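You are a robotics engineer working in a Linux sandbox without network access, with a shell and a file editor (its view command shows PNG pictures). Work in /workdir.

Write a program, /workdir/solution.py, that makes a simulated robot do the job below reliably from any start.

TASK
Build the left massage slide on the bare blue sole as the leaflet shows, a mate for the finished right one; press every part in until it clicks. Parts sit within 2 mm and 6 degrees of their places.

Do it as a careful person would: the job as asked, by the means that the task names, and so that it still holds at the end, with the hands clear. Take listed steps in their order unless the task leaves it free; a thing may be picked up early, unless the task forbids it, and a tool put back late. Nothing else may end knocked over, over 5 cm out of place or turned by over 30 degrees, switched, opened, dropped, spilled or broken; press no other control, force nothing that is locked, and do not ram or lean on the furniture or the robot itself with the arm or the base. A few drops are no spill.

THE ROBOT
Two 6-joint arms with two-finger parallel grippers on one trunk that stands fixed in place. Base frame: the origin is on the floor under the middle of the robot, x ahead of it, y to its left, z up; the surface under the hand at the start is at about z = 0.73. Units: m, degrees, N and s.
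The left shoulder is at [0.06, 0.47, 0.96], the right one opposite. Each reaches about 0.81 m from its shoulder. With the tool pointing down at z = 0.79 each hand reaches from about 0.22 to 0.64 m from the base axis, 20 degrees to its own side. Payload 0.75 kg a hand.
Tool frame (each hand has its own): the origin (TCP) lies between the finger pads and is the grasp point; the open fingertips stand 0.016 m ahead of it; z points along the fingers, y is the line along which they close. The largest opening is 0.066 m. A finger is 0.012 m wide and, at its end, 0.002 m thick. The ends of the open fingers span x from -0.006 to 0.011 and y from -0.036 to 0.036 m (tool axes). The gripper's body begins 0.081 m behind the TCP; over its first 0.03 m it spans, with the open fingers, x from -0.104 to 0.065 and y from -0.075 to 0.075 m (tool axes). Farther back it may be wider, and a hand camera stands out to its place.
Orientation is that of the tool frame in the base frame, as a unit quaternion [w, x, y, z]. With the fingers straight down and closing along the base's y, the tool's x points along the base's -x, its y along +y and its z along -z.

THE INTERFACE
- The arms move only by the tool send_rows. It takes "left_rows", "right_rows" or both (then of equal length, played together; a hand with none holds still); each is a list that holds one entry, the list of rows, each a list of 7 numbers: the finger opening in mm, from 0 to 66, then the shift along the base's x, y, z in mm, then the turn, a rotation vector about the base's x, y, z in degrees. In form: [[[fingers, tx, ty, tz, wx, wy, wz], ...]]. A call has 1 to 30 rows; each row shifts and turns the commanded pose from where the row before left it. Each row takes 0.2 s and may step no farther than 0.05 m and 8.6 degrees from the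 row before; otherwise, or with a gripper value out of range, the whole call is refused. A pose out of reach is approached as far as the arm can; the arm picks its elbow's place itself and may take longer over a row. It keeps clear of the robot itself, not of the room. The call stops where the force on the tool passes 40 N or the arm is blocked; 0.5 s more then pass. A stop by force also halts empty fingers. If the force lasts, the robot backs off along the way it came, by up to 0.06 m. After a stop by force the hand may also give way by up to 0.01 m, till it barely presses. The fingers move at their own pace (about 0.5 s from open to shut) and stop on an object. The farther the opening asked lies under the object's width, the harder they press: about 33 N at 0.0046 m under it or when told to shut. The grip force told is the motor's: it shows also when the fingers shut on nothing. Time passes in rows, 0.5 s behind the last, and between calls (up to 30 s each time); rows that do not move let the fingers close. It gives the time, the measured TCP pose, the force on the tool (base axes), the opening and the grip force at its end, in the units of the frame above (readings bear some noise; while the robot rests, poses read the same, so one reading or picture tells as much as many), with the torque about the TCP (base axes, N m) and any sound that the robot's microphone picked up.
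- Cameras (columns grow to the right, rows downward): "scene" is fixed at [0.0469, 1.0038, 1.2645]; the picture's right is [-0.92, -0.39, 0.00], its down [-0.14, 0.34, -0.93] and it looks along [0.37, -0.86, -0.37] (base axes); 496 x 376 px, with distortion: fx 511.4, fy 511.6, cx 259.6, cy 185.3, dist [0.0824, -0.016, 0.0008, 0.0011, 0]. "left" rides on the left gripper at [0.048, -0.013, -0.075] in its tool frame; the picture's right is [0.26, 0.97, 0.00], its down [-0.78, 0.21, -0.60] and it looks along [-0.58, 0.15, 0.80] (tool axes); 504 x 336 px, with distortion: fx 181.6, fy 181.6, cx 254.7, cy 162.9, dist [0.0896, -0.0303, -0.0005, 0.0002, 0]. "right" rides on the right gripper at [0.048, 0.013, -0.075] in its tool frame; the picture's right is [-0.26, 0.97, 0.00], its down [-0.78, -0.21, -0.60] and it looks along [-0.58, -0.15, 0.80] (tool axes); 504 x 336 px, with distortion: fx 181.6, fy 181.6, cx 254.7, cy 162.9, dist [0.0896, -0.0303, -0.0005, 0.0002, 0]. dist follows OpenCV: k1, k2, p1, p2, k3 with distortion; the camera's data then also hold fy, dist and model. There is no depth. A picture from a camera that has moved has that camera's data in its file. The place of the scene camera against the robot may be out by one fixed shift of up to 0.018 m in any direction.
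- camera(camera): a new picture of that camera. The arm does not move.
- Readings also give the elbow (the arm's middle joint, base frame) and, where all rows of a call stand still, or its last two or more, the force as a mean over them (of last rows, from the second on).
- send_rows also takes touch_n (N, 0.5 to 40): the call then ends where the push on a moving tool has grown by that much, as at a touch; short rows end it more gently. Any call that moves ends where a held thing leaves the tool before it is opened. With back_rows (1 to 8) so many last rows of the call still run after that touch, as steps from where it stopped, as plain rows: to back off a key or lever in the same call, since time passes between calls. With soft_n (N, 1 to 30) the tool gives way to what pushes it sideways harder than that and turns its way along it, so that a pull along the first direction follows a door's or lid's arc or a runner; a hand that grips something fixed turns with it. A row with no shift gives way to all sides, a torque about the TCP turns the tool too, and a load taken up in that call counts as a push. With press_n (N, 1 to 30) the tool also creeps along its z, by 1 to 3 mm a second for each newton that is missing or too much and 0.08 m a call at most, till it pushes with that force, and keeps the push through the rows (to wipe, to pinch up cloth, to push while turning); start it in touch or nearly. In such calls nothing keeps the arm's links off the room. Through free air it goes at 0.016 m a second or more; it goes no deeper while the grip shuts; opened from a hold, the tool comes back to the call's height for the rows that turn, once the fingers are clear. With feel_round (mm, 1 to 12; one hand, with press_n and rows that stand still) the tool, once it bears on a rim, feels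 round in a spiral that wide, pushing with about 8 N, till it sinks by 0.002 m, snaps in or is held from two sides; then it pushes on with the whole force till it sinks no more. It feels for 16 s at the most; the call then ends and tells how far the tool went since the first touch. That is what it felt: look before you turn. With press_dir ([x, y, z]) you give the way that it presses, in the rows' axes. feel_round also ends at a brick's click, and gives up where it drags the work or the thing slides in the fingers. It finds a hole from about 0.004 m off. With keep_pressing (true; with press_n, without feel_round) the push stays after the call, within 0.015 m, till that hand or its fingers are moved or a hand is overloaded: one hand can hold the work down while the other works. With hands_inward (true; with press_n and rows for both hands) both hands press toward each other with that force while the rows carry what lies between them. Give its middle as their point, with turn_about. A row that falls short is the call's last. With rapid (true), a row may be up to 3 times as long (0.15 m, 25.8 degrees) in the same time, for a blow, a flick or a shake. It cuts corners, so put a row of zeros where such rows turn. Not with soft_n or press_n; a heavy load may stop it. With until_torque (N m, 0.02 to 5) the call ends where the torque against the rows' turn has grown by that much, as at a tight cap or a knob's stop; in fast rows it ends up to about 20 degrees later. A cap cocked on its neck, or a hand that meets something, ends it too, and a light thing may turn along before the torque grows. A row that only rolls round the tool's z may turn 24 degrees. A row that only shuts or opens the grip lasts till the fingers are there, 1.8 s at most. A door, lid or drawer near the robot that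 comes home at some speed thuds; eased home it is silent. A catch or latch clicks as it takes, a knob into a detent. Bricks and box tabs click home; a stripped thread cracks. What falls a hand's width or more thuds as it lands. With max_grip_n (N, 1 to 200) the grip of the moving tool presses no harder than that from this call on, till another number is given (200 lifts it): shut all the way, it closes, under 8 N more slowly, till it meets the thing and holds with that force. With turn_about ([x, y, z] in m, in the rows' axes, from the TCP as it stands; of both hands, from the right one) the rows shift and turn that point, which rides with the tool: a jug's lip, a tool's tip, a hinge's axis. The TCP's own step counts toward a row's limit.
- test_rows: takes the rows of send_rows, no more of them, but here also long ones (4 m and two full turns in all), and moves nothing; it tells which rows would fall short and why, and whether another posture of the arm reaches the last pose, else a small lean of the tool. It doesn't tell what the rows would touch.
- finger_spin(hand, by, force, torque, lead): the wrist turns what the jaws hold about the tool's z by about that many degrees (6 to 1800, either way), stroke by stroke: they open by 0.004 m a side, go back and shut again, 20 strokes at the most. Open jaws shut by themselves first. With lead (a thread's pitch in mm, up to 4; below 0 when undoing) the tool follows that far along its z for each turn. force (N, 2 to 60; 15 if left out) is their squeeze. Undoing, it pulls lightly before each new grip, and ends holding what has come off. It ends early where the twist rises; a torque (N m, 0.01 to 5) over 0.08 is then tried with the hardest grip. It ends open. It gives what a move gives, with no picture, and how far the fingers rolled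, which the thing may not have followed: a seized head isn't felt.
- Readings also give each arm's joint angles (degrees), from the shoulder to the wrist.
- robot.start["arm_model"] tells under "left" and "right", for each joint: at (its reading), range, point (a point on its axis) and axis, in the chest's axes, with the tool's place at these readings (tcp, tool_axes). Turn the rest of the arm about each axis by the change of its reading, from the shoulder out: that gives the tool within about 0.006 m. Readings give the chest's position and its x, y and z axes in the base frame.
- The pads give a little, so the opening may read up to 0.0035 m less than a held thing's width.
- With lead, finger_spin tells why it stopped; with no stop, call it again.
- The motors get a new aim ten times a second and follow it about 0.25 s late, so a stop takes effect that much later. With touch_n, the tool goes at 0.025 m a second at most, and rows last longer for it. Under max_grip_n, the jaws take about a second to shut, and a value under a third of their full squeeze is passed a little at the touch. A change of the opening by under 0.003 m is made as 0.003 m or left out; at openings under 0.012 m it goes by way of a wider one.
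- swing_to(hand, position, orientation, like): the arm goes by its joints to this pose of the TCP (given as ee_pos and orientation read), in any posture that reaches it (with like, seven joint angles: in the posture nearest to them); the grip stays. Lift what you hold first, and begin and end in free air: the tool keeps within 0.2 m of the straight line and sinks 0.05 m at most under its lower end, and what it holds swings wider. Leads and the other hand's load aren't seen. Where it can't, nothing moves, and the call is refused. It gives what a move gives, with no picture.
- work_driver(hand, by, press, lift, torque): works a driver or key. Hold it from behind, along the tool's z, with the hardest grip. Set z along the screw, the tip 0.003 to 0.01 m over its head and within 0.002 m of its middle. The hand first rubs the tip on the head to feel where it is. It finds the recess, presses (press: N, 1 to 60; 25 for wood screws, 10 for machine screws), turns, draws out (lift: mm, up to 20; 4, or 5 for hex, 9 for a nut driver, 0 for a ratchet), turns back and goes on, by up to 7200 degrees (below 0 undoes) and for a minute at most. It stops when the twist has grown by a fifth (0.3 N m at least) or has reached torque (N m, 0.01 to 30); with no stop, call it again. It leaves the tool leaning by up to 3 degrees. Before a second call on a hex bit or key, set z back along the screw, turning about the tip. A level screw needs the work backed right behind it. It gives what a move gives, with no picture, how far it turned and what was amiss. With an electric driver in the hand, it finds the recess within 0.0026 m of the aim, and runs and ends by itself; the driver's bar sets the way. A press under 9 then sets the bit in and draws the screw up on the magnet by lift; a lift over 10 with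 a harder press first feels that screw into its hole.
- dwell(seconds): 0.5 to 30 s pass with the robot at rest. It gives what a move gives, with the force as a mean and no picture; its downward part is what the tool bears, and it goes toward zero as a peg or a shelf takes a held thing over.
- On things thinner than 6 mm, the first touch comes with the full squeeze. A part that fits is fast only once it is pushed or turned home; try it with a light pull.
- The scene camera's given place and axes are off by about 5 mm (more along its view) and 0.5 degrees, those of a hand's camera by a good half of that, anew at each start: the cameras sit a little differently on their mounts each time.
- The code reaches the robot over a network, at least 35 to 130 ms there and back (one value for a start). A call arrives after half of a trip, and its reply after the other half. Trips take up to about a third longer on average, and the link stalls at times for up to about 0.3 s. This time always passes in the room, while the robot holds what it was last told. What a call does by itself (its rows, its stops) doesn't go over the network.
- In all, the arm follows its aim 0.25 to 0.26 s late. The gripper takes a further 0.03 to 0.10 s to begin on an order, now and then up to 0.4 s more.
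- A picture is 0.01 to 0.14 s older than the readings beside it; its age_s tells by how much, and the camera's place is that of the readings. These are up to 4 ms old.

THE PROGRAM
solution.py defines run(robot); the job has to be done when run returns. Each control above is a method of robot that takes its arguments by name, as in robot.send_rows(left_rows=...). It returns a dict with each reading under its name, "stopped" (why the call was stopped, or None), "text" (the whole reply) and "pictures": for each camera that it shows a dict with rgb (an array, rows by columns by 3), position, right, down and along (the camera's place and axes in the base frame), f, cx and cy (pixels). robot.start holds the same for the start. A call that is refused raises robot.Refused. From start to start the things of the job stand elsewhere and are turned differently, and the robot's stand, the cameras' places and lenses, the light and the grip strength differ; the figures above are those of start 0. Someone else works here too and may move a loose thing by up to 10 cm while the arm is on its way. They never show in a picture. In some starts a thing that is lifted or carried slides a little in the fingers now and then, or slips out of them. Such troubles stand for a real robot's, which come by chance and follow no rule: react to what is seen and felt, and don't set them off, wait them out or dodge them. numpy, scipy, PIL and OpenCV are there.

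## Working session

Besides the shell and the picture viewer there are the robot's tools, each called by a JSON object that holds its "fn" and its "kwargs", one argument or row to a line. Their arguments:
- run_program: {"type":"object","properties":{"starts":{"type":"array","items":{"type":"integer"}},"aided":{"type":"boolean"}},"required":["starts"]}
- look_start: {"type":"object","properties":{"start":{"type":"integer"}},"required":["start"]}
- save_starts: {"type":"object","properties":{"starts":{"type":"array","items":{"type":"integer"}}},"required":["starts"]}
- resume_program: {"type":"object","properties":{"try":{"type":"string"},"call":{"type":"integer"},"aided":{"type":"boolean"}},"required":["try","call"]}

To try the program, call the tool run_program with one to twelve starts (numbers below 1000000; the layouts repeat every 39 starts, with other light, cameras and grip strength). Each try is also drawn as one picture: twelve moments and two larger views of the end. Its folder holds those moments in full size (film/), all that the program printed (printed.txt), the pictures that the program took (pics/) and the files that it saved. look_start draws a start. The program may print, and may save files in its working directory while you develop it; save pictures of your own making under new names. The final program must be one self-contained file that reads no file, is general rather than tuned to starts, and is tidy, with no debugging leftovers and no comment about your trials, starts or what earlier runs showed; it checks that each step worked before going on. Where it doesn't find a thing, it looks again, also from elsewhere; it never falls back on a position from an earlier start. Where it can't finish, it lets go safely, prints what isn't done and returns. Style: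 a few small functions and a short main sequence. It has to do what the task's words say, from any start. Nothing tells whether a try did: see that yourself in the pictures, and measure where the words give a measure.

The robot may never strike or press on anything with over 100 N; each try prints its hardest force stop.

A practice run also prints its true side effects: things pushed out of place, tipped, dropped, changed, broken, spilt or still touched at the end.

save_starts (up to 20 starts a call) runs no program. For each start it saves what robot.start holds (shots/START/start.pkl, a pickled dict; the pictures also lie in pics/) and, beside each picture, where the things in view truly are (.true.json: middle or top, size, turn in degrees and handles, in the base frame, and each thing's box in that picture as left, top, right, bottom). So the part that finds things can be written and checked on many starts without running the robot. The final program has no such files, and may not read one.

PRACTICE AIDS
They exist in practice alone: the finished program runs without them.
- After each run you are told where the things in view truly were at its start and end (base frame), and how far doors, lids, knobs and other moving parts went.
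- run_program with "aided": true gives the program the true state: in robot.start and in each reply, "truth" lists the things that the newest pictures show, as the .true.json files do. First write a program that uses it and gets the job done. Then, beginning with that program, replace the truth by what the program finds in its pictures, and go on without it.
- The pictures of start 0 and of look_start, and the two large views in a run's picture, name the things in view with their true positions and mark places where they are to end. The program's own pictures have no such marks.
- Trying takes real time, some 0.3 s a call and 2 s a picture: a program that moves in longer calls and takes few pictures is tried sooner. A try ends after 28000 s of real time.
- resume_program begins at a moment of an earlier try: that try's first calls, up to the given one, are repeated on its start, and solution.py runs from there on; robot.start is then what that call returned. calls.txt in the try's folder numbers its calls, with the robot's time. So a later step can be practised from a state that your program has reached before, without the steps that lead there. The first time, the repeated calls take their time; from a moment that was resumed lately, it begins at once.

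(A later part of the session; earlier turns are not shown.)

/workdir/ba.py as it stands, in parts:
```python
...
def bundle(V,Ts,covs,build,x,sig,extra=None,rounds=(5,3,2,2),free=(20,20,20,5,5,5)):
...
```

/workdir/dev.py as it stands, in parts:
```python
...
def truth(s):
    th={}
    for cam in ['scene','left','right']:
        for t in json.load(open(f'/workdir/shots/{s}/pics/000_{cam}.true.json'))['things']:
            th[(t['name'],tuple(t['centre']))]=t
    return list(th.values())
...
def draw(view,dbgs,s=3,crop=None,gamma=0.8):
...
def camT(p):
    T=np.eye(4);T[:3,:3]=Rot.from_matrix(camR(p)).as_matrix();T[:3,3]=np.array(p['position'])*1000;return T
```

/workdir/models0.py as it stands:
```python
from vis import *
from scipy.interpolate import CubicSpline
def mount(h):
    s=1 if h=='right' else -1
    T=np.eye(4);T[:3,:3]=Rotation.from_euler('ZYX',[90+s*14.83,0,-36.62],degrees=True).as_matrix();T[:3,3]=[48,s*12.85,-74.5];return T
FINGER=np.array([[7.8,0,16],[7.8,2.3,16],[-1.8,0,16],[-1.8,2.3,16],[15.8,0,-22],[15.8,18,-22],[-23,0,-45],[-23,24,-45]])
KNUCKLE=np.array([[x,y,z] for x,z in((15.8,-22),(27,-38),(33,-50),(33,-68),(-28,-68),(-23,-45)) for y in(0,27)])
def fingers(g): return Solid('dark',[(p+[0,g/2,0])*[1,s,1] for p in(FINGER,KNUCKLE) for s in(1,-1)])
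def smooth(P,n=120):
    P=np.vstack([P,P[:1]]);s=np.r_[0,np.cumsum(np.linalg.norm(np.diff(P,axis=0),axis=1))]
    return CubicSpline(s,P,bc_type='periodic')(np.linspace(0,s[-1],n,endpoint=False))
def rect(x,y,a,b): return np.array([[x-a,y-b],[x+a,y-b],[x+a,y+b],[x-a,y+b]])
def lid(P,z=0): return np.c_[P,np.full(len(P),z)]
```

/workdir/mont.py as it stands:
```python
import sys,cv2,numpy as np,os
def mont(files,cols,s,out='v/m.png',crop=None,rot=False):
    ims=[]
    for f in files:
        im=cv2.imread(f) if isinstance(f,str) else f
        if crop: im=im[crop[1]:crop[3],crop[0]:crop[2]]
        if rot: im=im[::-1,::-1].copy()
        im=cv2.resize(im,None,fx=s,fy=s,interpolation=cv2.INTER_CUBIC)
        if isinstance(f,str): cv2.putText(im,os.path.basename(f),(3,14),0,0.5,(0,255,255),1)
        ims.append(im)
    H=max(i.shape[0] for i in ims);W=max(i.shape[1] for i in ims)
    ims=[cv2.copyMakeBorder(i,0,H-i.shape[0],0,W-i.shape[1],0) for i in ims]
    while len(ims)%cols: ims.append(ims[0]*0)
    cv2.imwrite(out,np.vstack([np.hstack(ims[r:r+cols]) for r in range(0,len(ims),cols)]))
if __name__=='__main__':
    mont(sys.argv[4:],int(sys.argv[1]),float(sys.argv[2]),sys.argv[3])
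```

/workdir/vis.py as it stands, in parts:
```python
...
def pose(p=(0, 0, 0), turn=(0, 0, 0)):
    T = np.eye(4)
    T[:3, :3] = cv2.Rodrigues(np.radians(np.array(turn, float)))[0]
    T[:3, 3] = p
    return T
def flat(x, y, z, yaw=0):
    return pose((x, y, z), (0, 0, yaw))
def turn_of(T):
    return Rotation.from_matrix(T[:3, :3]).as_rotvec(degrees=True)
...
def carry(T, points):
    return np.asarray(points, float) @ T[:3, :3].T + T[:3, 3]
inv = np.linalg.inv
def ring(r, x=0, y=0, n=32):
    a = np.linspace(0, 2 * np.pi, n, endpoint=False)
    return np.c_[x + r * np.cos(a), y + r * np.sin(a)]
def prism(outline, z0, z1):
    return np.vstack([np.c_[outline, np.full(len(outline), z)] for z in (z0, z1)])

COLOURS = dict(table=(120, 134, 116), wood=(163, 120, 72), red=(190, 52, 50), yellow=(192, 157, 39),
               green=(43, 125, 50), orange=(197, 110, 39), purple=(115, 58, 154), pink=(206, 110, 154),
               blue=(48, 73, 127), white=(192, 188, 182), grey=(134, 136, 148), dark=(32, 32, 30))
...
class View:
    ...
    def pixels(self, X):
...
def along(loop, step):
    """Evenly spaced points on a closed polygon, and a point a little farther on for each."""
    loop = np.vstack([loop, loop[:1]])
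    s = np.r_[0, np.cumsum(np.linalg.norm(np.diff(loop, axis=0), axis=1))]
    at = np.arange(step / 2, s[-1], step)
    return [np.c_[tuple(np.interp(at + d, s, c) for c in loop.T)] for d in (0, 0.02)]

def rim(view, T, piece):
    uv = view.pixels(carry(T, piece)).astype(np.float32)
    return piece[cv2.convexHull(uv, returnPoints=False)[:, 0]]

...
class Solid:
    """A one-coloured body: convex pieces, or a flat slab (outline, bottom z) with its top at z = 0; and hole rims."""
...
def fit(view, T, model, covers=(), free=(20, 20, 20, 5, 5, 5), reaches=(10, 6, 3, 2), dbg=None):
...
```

View /workdir/v/a.png

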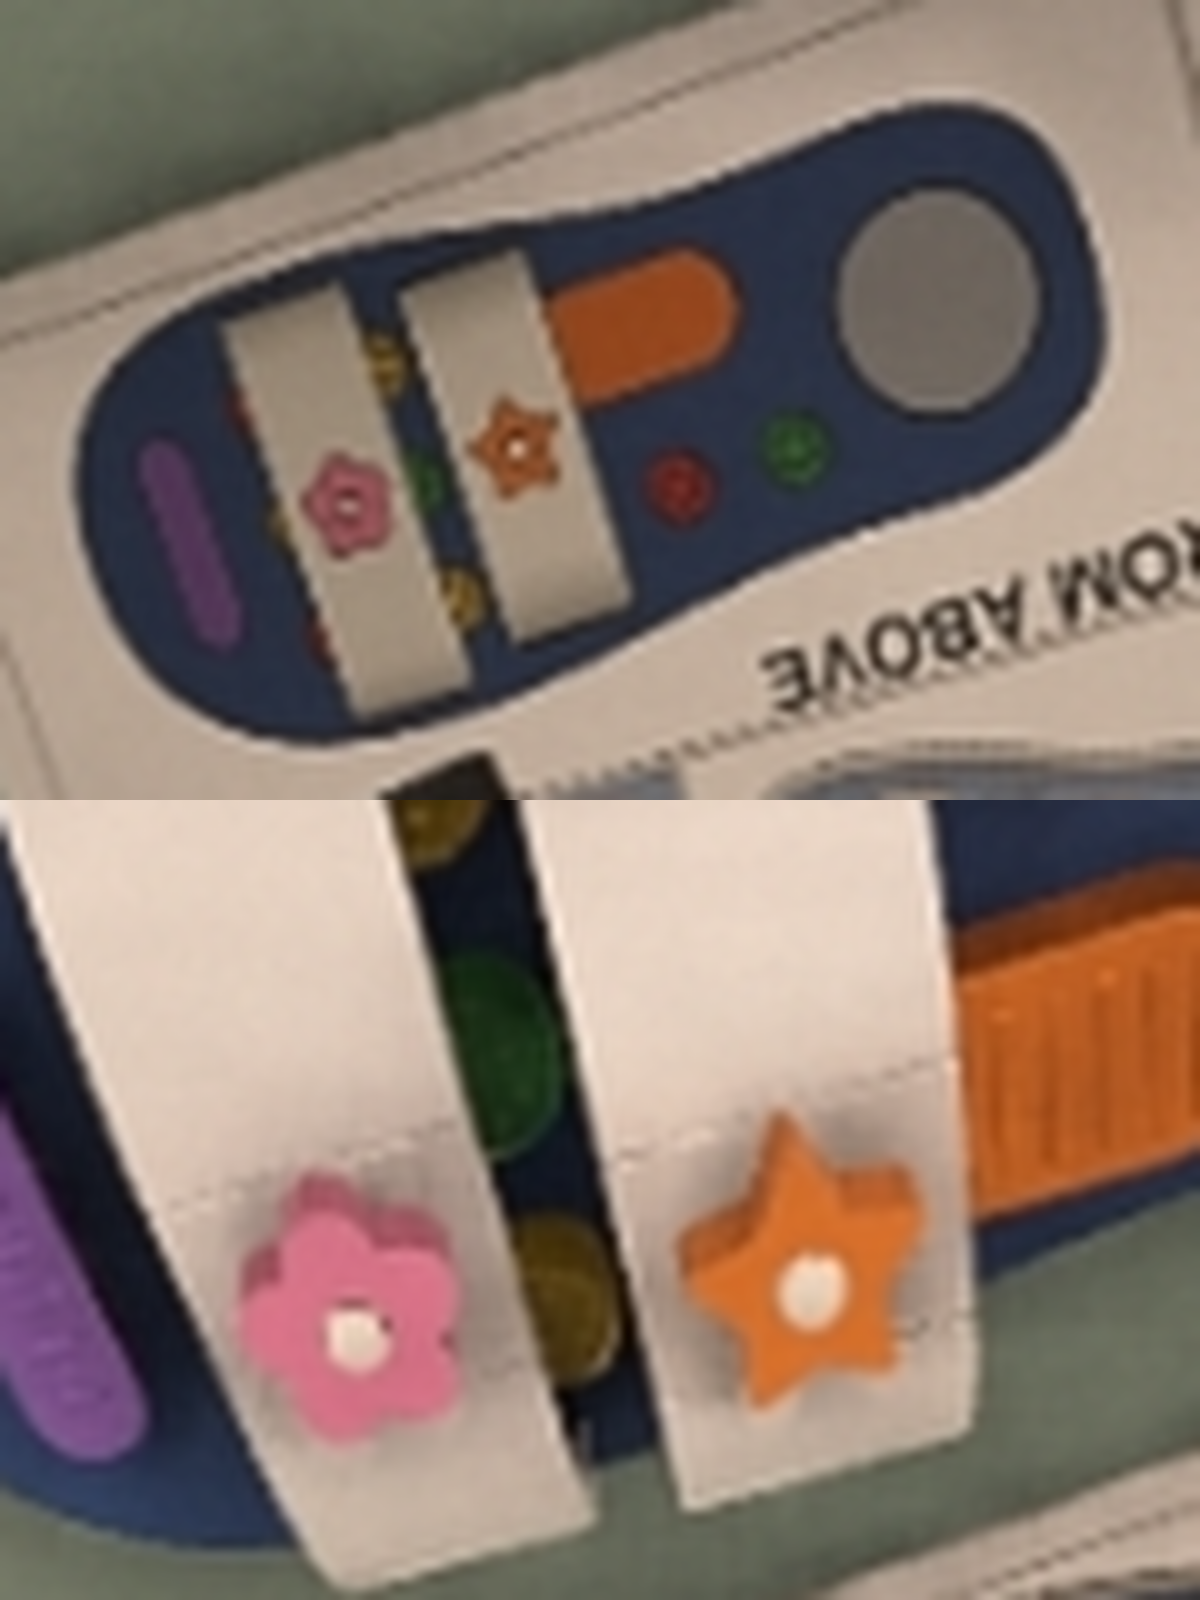

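View /workdir/v/m.png

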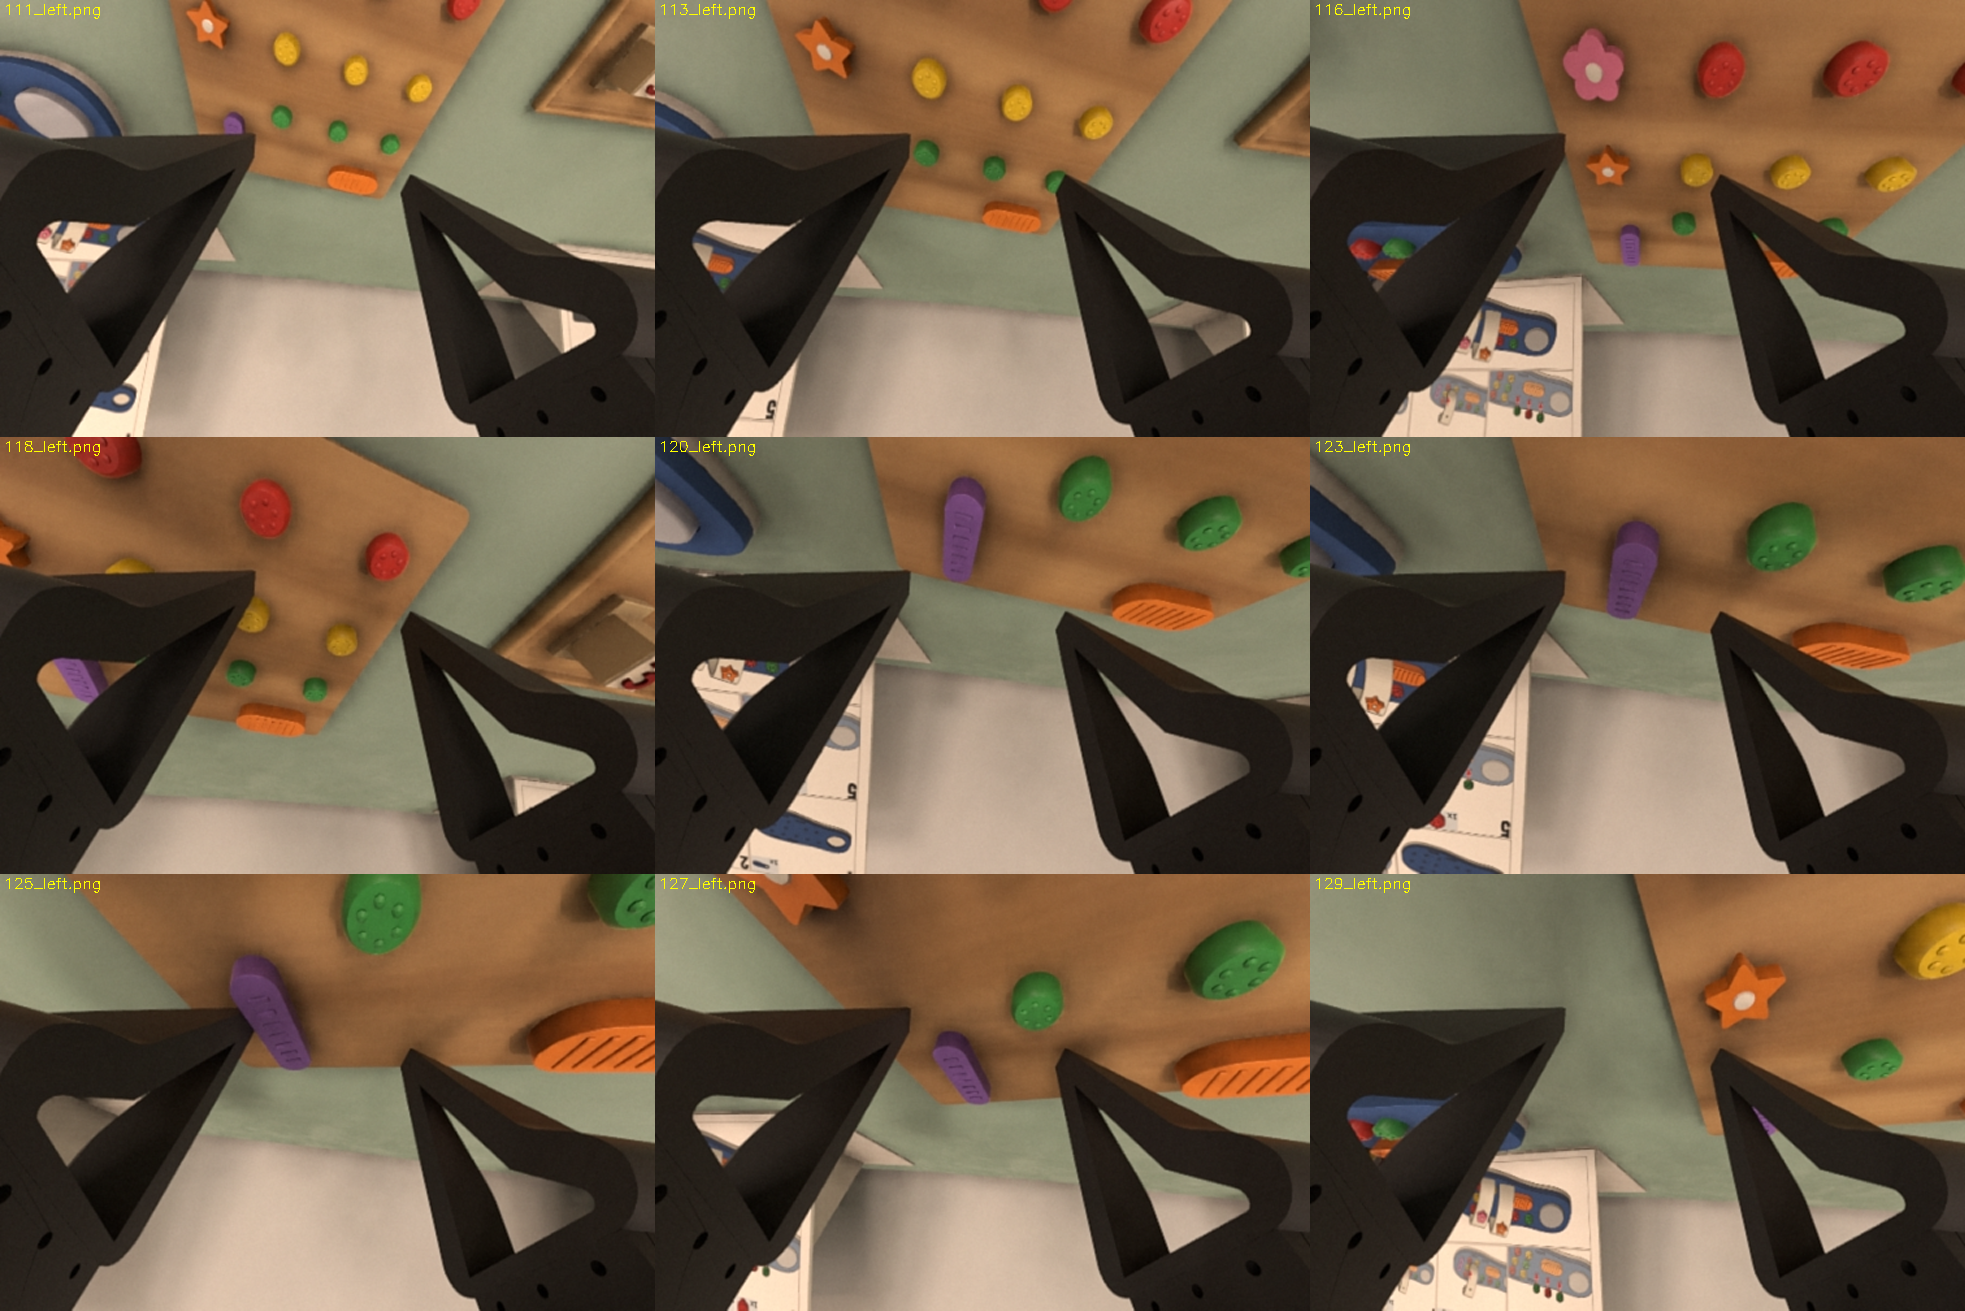

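View /workdir/v/n.png

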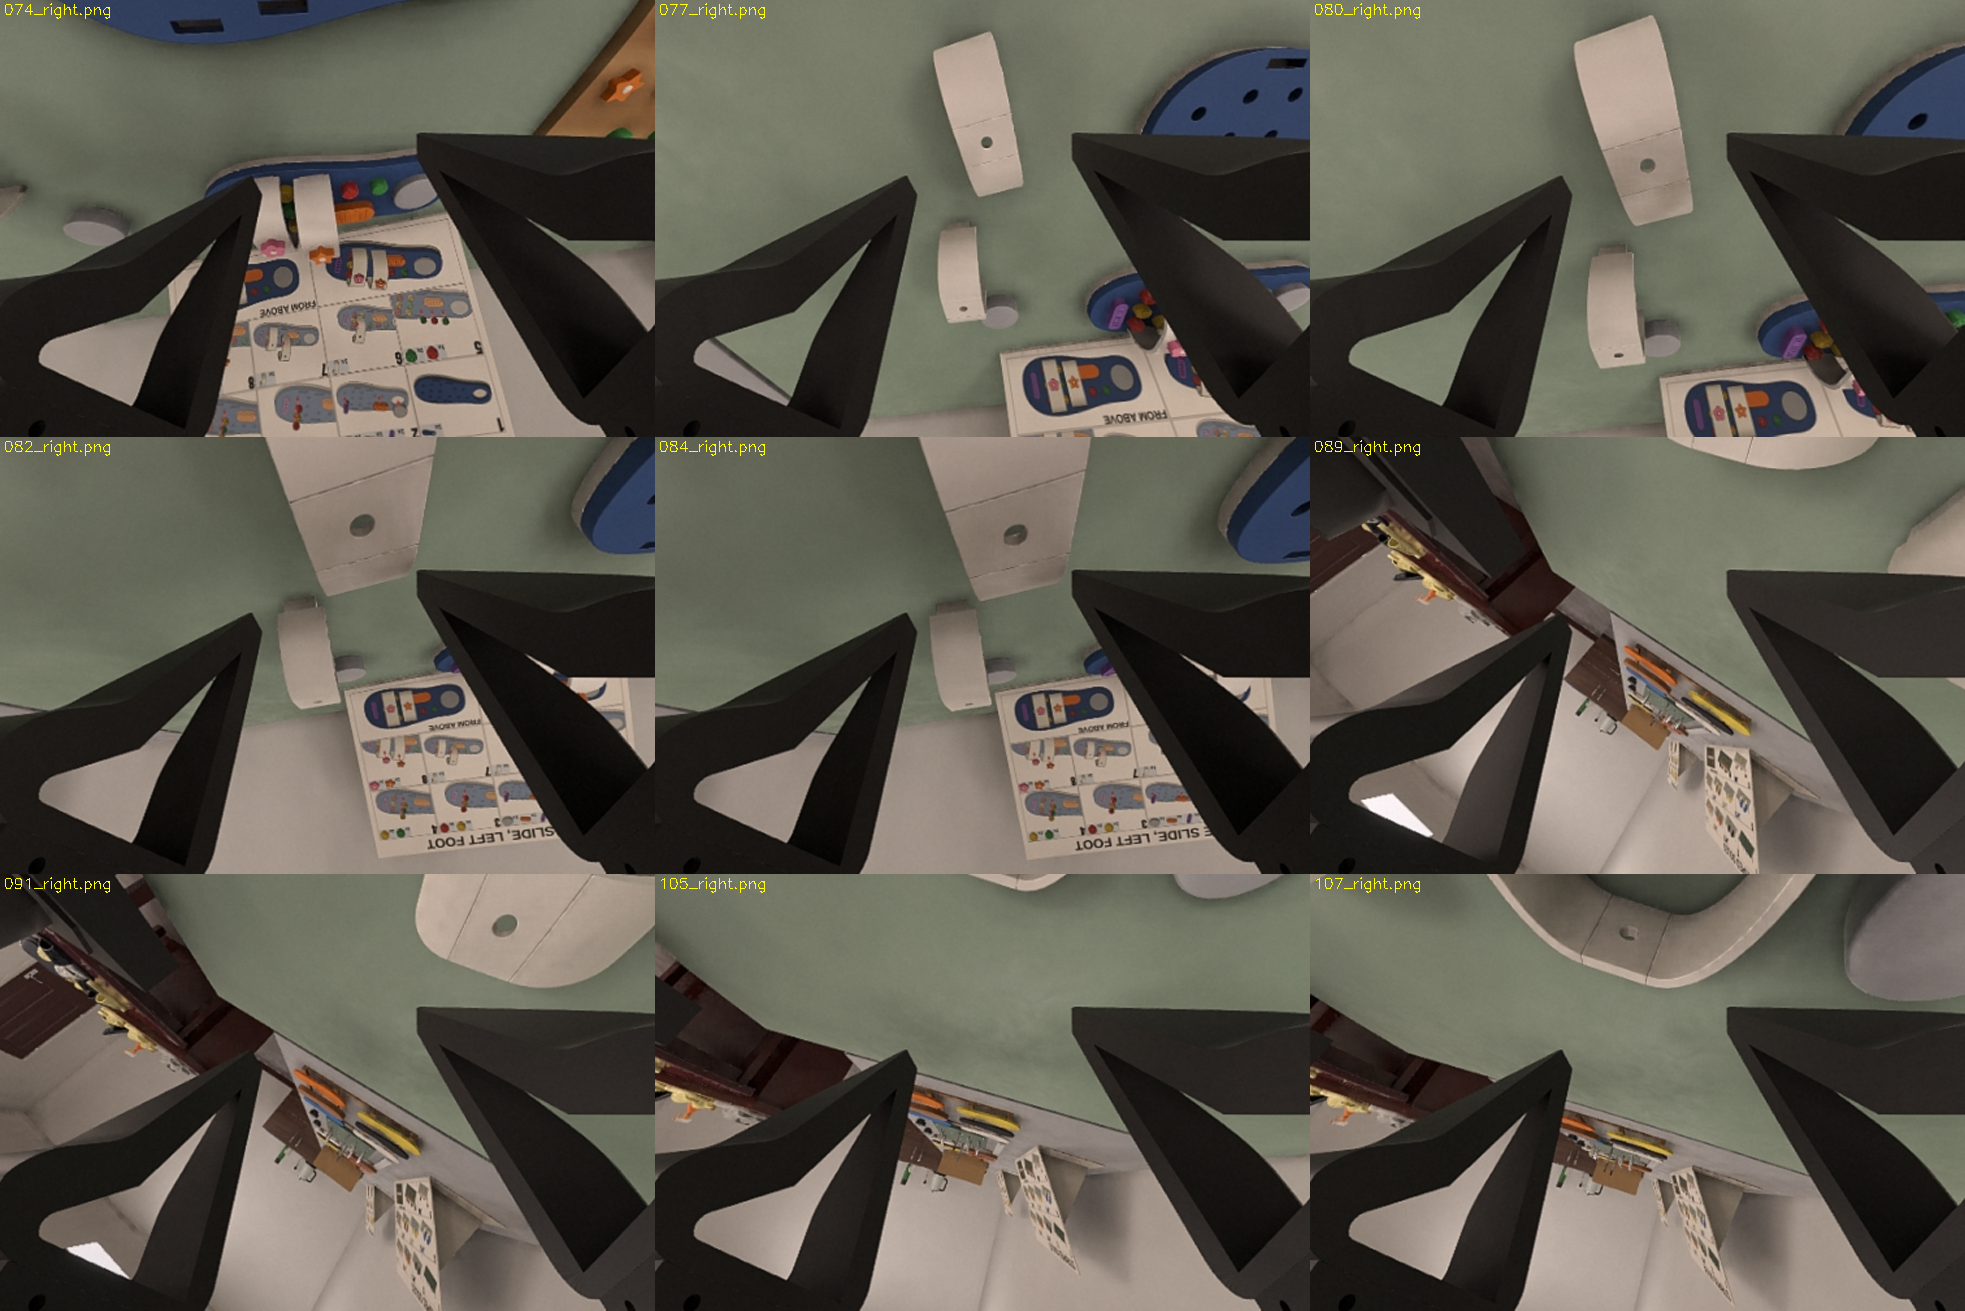

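```bash
cd /workdir && cat > board1.py <<'EOF'
from ba import *
import vis
vis.COLOURS.update(purple=(112,58,122),pink=(205,98,128))
L=pickle.load(open('runs/005_start0/log.pkl','rb'));L0=pickle.load(open('runs/004_start0/log.pkl','rb'))
pics=[r['pictures']['left'] for r in L0[7:9]]+[r['pictures']['left'] for r in L if r['tag']=='board'][:6]
V=[View(p) for p in pics]
M=mount('left')@pose([-0.11,2.91,-1.24],[-.08,.09,-.14])
cov=[(inv(M),fingers(66))]
def capsule(a,r,n=32):
    P=ring(r,n=n);P=P@cv2.Rodrigues(np.array([0,0,np.pi/n]))[0][:2,:2];P[:,0]+=a*np.sign(P[:,0]);return P
def pad(a,r,h,r2,h2): return [np.vstack([prism(capsule(a,r),0,h),lid(capsule(a,r2),h2)])]
def star(R,r,h):
    u=lambda a,q:[-q*np.cos(np.radians(a)),q*np.sin(np.radians(a))]
    return [prism(np.array([u(a,R),u(a+36,r),u(a+180,r/2),u(a-36,r)]),0,h) for a in range(0,360,72)]
def flower(d,p,h):
    return [prism(ring(p,*-c,n=20),0,h) for c in ring(d,n=5)]+[prism(ring(d),0,h)]
def rbox(x0,x1,y0,y1,r):
    P=capsule(0,r,16);return P+np.where(P>0,[x1-r,y1-r],[x0+r,y0+r])
def build(x):
    m={'board':(Solid('wood',[prism(rbox(*x[:4],5),-x[4],0)]),np.eye(4))}
    for i,c in enumerate(('red','yellow','green')):
        for j in range(3): m[c+str(j)]=(Solid(c,pad(0,*x[5:9])),flat(50*i-50,50*j-50,x[31]))
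    m['ridge']=(Solid('purple',pad(*x[9:14])),flat(*x[14:16],x[31]))
    m['arch']=(Solid('orange',pad(*x[16:21])),flat(*x[21:23],x[31],90))
    m['star']=(Solid('orange',star(*x[23:26])),flat(*x[26:28],x[32]))
    m['flower']=(Solid('pink',flower(*x[28:31])),flat(-50,-100,x[32]))
    return m
x=np.array([-75,120,-120,75,12, 8.5,7,6.5,9, 18.5,7.5,7,6,9,85,-90, 14,13,8,11,10,100,30, 13,6,6,0,-100, 7.5,4.5,6, 0,0.])
if __name__=='__main__':
    th=[t for t in truth(0) if 'yellow' in t['name']];print(th[0])
    W=flat(580,228,742,-6.5)
    Ts=[];ims=[]
    for v,p in zip(V,pics):
        T=inv(camT(p))@W
        m=build(x);mm={k:m[k] for k in m}
        best=None
        for dx in(-12,0,12):
            for dy in(-12,0,12):
                d={};T1,s=fit(v,T@flat(dx,dy,0),mm,cov,reaches=(14,10,6,3),dbg=d)
                sc=sum(a for a,b in s.values())
                if best is None or sc>best[0]: best=(sc,T1,d,s)
        print(best[0],(camT(p)@best[1])[:3,3],turn_of(camT(p)@best[1]))
        Ts.append(best[1]);ims.append(draw(v,[best[2]],2))
    from mont import mont
    mont(ims,2,1,'v/m.png')
    pickle.dump(Ts,open('board1.pkl','wb'))
EOF
time python board1.py
```

```text
{'name': 'yellow massage stud', 'centre': [0.586, 0.278, 0.743], 'size': [0.017, 0.017, 0.02], 'yaw': 173.0, 'tilt': 0, 'foot_top_z': [0.733, 0.753]}
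952 [581.07 221.77 741.87] [-1.97 -2.11 -5.86]
866 [579.05 224.2  741.45] [-1.76 -1.73 -5.77]
703 [580.51 221.64 741.6 ] [-2.29 -2.33 -6.34]
631 [579.46 223.39 741.96] [-2.2  -1.84 -6.16]
596 [577.76 223.94 740.79] [-2.   -1.49 -5.81]Traceback (most recent call last):
  File "/workdir/board1.py", line 39, in <module>
    d={};T1,s=fit(v,T@flat(dx,dy,0),mm,cov,reaches=(14,10,6,3),dbg=d)
              ~~~^^^^^^^^^^^^^^^^^^^^^^^^^^^^^^^^^^^^^^^^^^^^^^^^^^^^
  File "/workdir/vis.py", line 147, in fit
    m = measure(view, T, model, covers, reach)
  File "/workdir/vis.py", line 138, in measure
    for name, hole, points, normal in contour(view, T, model, covers):
                                      ~~~~~~~^^^^^^^^^^^^^^^^^^^^^^^^
  File "/workdir/vis.py", line 116, in contour
    paint(view, label, T @ place, loop, 0 if hole else number)
    ~~~~~^^^^^^^^^^^^^^^^^^^^^^^^^^^^^^^^^^^^^^^^^^^^^^^^^^^^^
  File "/workdir/vis.py", line 74, in paint
    cv2.fillPoly(image, [np.round(uv * 16).astype(np.int32)], value, shift=4)
    ~~~~~~~~~~~~^^^^^^^^^^^^^^^^^^^^^^^^^^^^^^^^^^^^^^^^^^^^^^^^^^^^^^^^^^^^^
cv2.error: OpenCV(4.12.0) /io/opencv/modules/imgproc/src/drawing.cpp:2426: error: (-215:Assertion failed) p.checkVector(2, CV_32S) > 0 in function 'fillPoly'


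real	0m5.614s
user	0m5.331s
sys	0m0.305s
```

View /workdir/v/m.png

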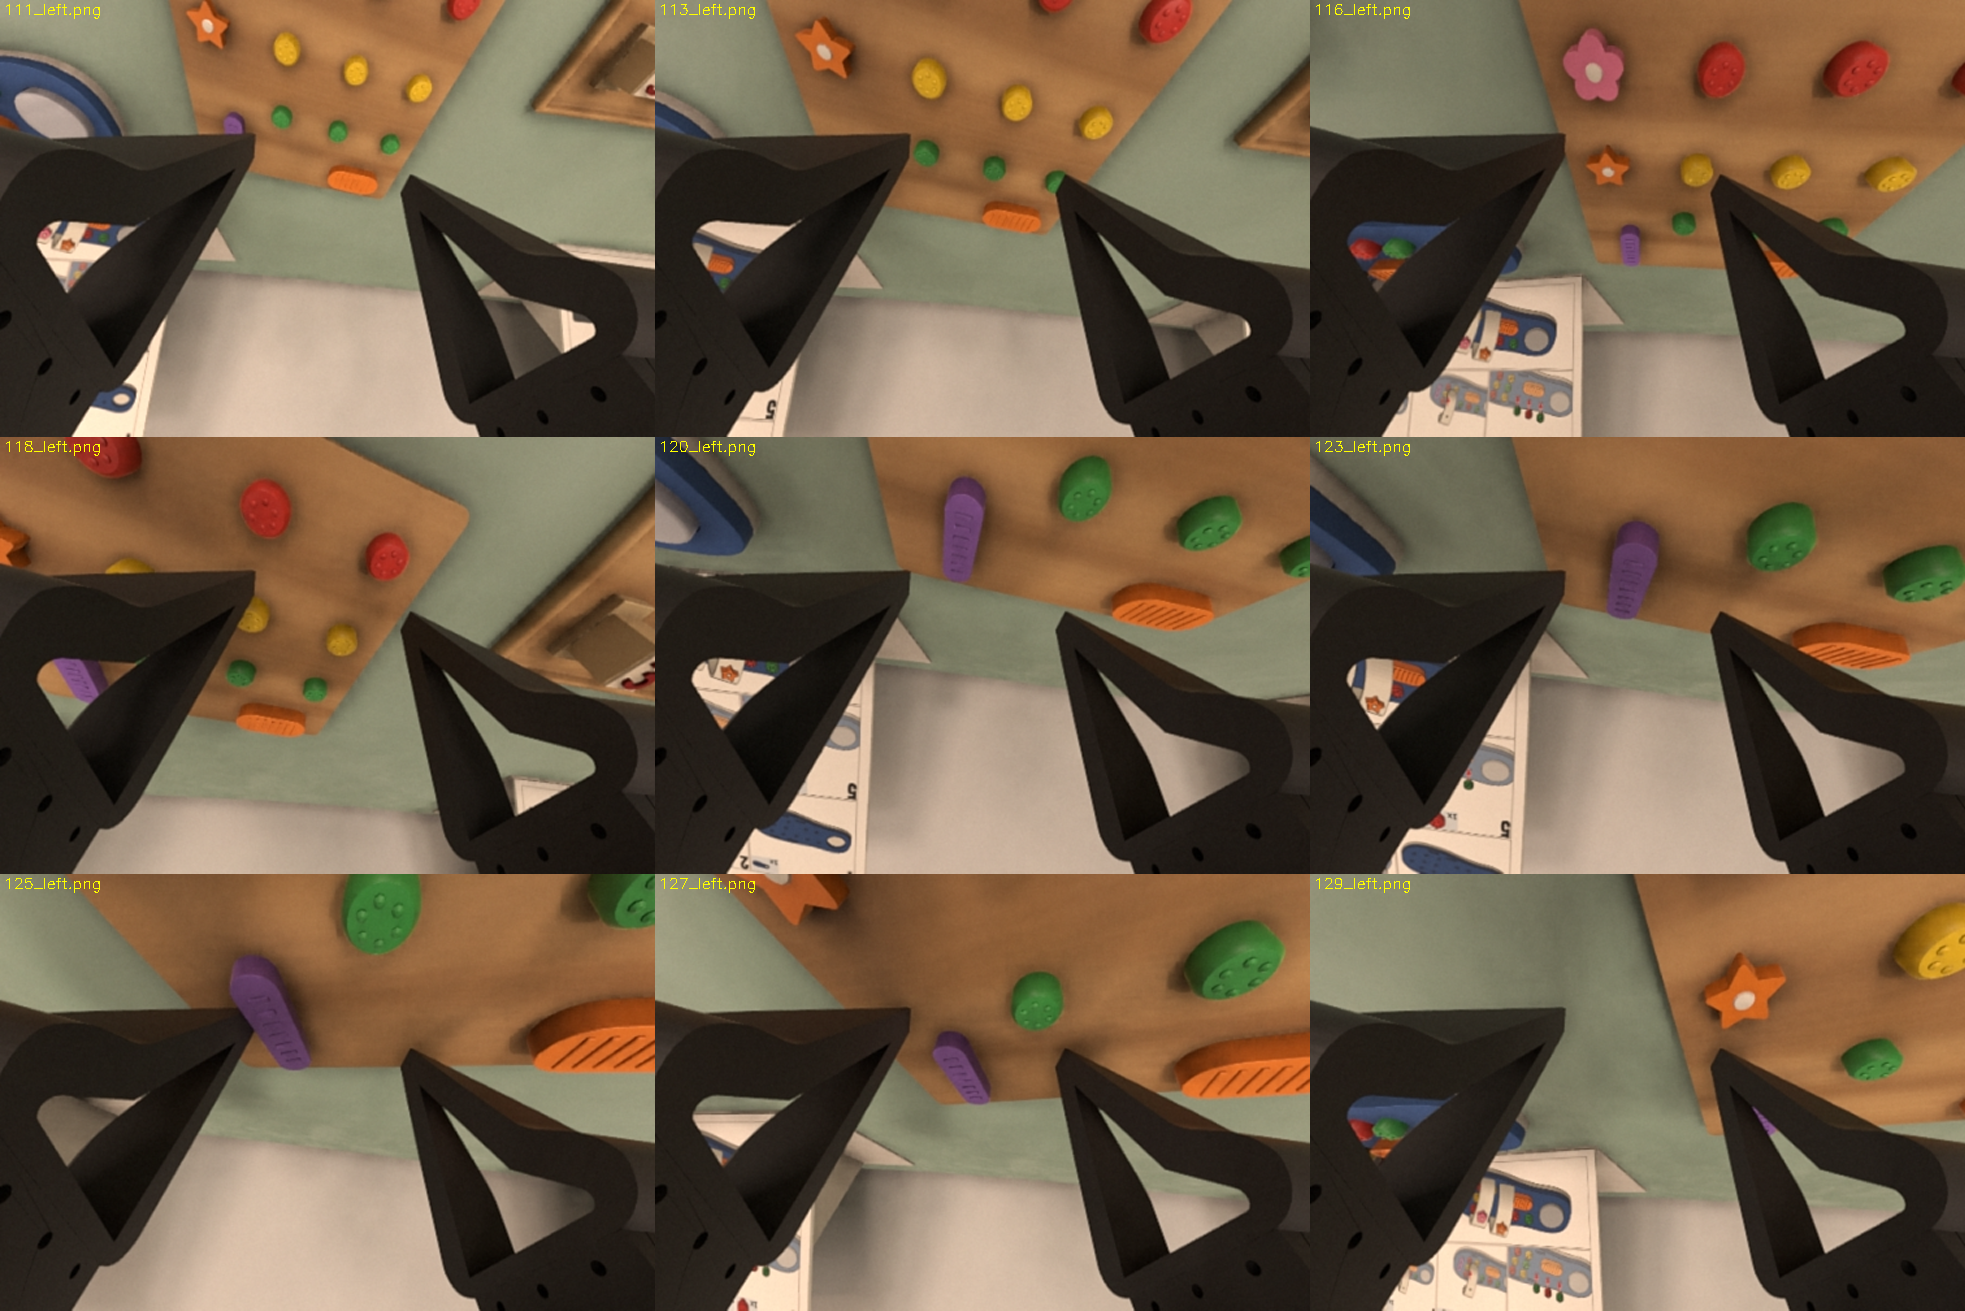

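```bash
cd /workdir && python - <<'EOF'
s=open('vis.py').read()
s=s.replace('''    uv = view.pixels(carry(T, piece)).astype(np.float32)
    return piece[cv2.convexHull(uv, returnPoints=False)[:, 0]]''','''    rays = carry(T, piece)
    rays = rays @ Rotation.align_vectors([rays.mean(0)], [[0, 0, 1]])[0].as_matrix() if False else rays
    w = rays.mean(0) / np.linalg.norm(rays.mean(0))
    u = np.cross(w, (0.6, 0.8, 0))
    uv = np.c_[rays @ u, rays @ np.cross(w, u)] / (rays @ w)[:, None]
    return piece[cv2.convexHull(uv.astype(np.float32), returnPoints=False)[:, 0]]''').replace("    rays = rays @ Rotation.align_vectors([rays.mean(0)], [[0, 0, 1]])[0].as_matrix() if False else rays\n","")
open('vis.py','w').write(s)
s=open('board1.py').read()
s=s.replace("Solid('wood',[prism(rbox(*x[:4],5),-x[4],0)])","Solid('wood',slab=(along(rbox(*x[:4],5),2)[0],-x[4]))")
open('board1.py','w').write(s)
EOF
time python board1.py
```

```text
{'name': 'yellow massage stud', 'centre': [0.586, 0.278, 0.743], 'size': [0.017, 0.017, 0.02], 'yaw': 173.0, 'tilt': 0, 'foot_top_z': [0.733, 0.753]}
961 [581.06 221.76 741.91] [-1.96 -2.09 -5.85]
863 [579.06 224.22 741.38] [-1.67 -1.74 -5.77]
703 [580.48 221.64 741.76] [-2.48 -2.31 -6.35]
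626 [579.47 223.39 742.01] [-2.26 -1.82 -6.15]
592 [577.78 223.93 740.78] [-1.97 -1.48 -5.82]
631 [579.48 224.88 742.83] [-1.44 -1.69 -5.84]
309 [578.43 222.79 737.22] [-2.39 -2.83 -6.48]
217 [578.33 223.5  737.58] [-2.39 -1.65 -6.5 ]
real	0m7.903s
user	0m7.714s
sys	0m0.357s
```

View /workdir/v/m.png

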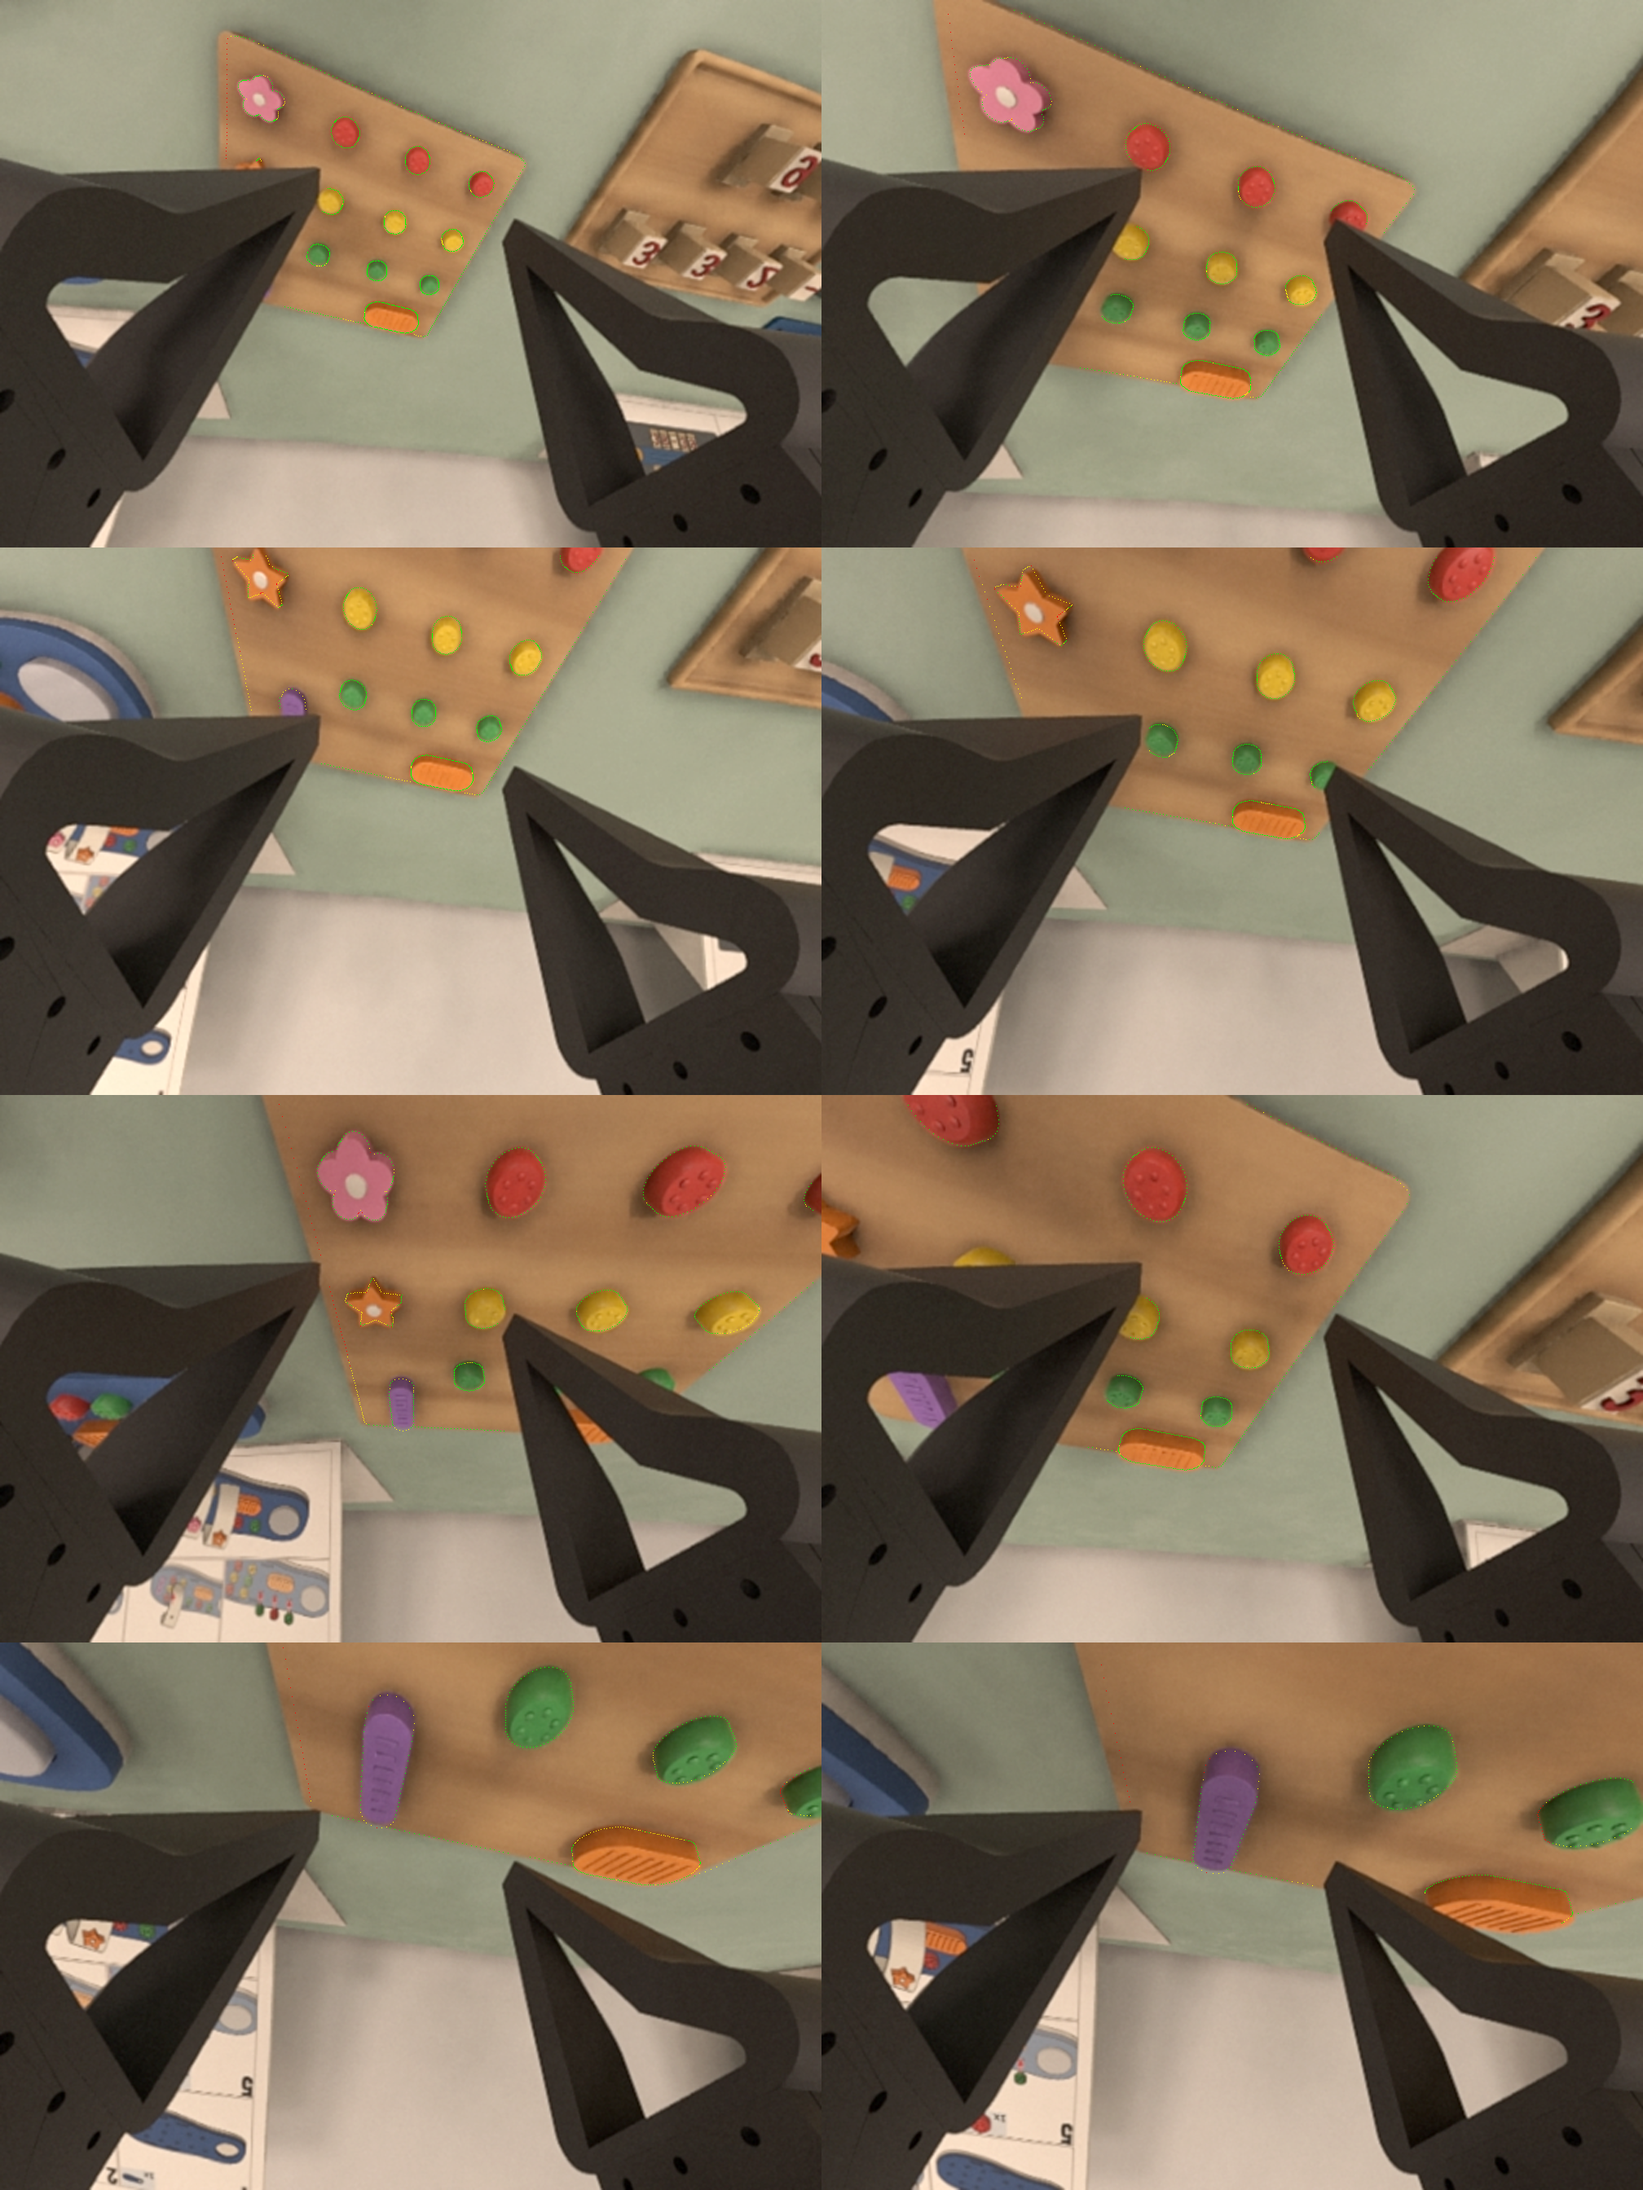

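```bash
cd /workdir && cat > board2.py <<'EOF'
from board1 import *
Ts=pickle.load(open('board1.pkl','rb'))
x[2]=-125;x[23]=14
sig=np.full(len(x),1.5);sig[31]=0;sig[4]=0
x,Ts=bundle(V,Ts,[cov]*len(V),build,x,sig,rounds=(6,4,3,2,2))
for n,a in zip('board stud ridge arch star flower z'.split(),np.split(x,[5,9,16,23,28,31])): print(n,a)
pickle.dump((Ts,x),open('board2.pkl','wb'))
ims=[]
for v,T,p in zip(V,Ts,pics):
    d={};T1,s=fit(v,T,build(x),cov,reaches=(3,2),dbg=d);print((camT(p)@T1)[:3,3],turn_of(camT(p)@T1),np.sqrt(np.diag(d['cov'])))
    ims.append(draw(v,[d],4,crop=(90,0,420,190)))
from mont import mont
mont([ims[i] for i in (1,3,4,7)],2,.75,'v/m.png')
EOF
time python board2.py
```

```text
6 median 0.20380350028028232 inl 0.918409680207433
4 median 0.16700923169259607 inl 0.9437414500683995
3 median 0.14793596794769093 inl 0.9548509391693951
2 median 0.1399021281102266 inl 0.9613126079447323
2 median 0.14123983929974795 inl 0.9612002069322297
board [ -74.16  125.05 -125.03   75.08   12.  ]
stud [8.29 7.59 7.35 9.38]
ridge [ 18.24   7.46   8.62   6.2    9.38  85.07 -90.08]
arch [ 13.96  12.76  10.83  11.    10.   100.24  29.99]
star [ 12.42   7.44   8.33  -0.06 -99.86]
flower [7.07 4.71 8.01]
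z [0.   0.25]
[580.98 221.79 741.09] [-1.22 -1.35 -5.86] [0.08 0.07 0.16 0.15 0.11 0.06]
[579.   224.25 740.71] [-1.15 -1.26 -5.75] [0.05 0.05 0.09 0.09 0.07 0.04]
[580.66 221.35 741.06] [-1.3  -1.18 -5.99] [0.08 0.08 0.18 0.13 0.12 0.06]
[579.71 223.29 740.87] [-1.36 -1.16 -5.94] [0.06 0.07 0.1  0.09 0.08 0.05]
[577.78 223.99 740.  ] [-1.44 -1.13 -5.84] [0.05 0.04 0.07 0.06 0.07 0.04]
[579.26 224.94 742.39] [-1.25 -1.28 -5.77] [0.06 0.04 0.11 0.13 0.06 0.05]
[578.15 222.76 738.66] [-1.71 -0.92 -6.33] [0.07 0.1  0.18 0.06 0.11 0.06]
[578.13 223.49 738.12] [-1.67 -0.9  -6.32] [0.08 0.09 0.17 0.06 0.11 0.06]
real	0m28.314s
user	0m28.992s
sys	0m0.401s
```

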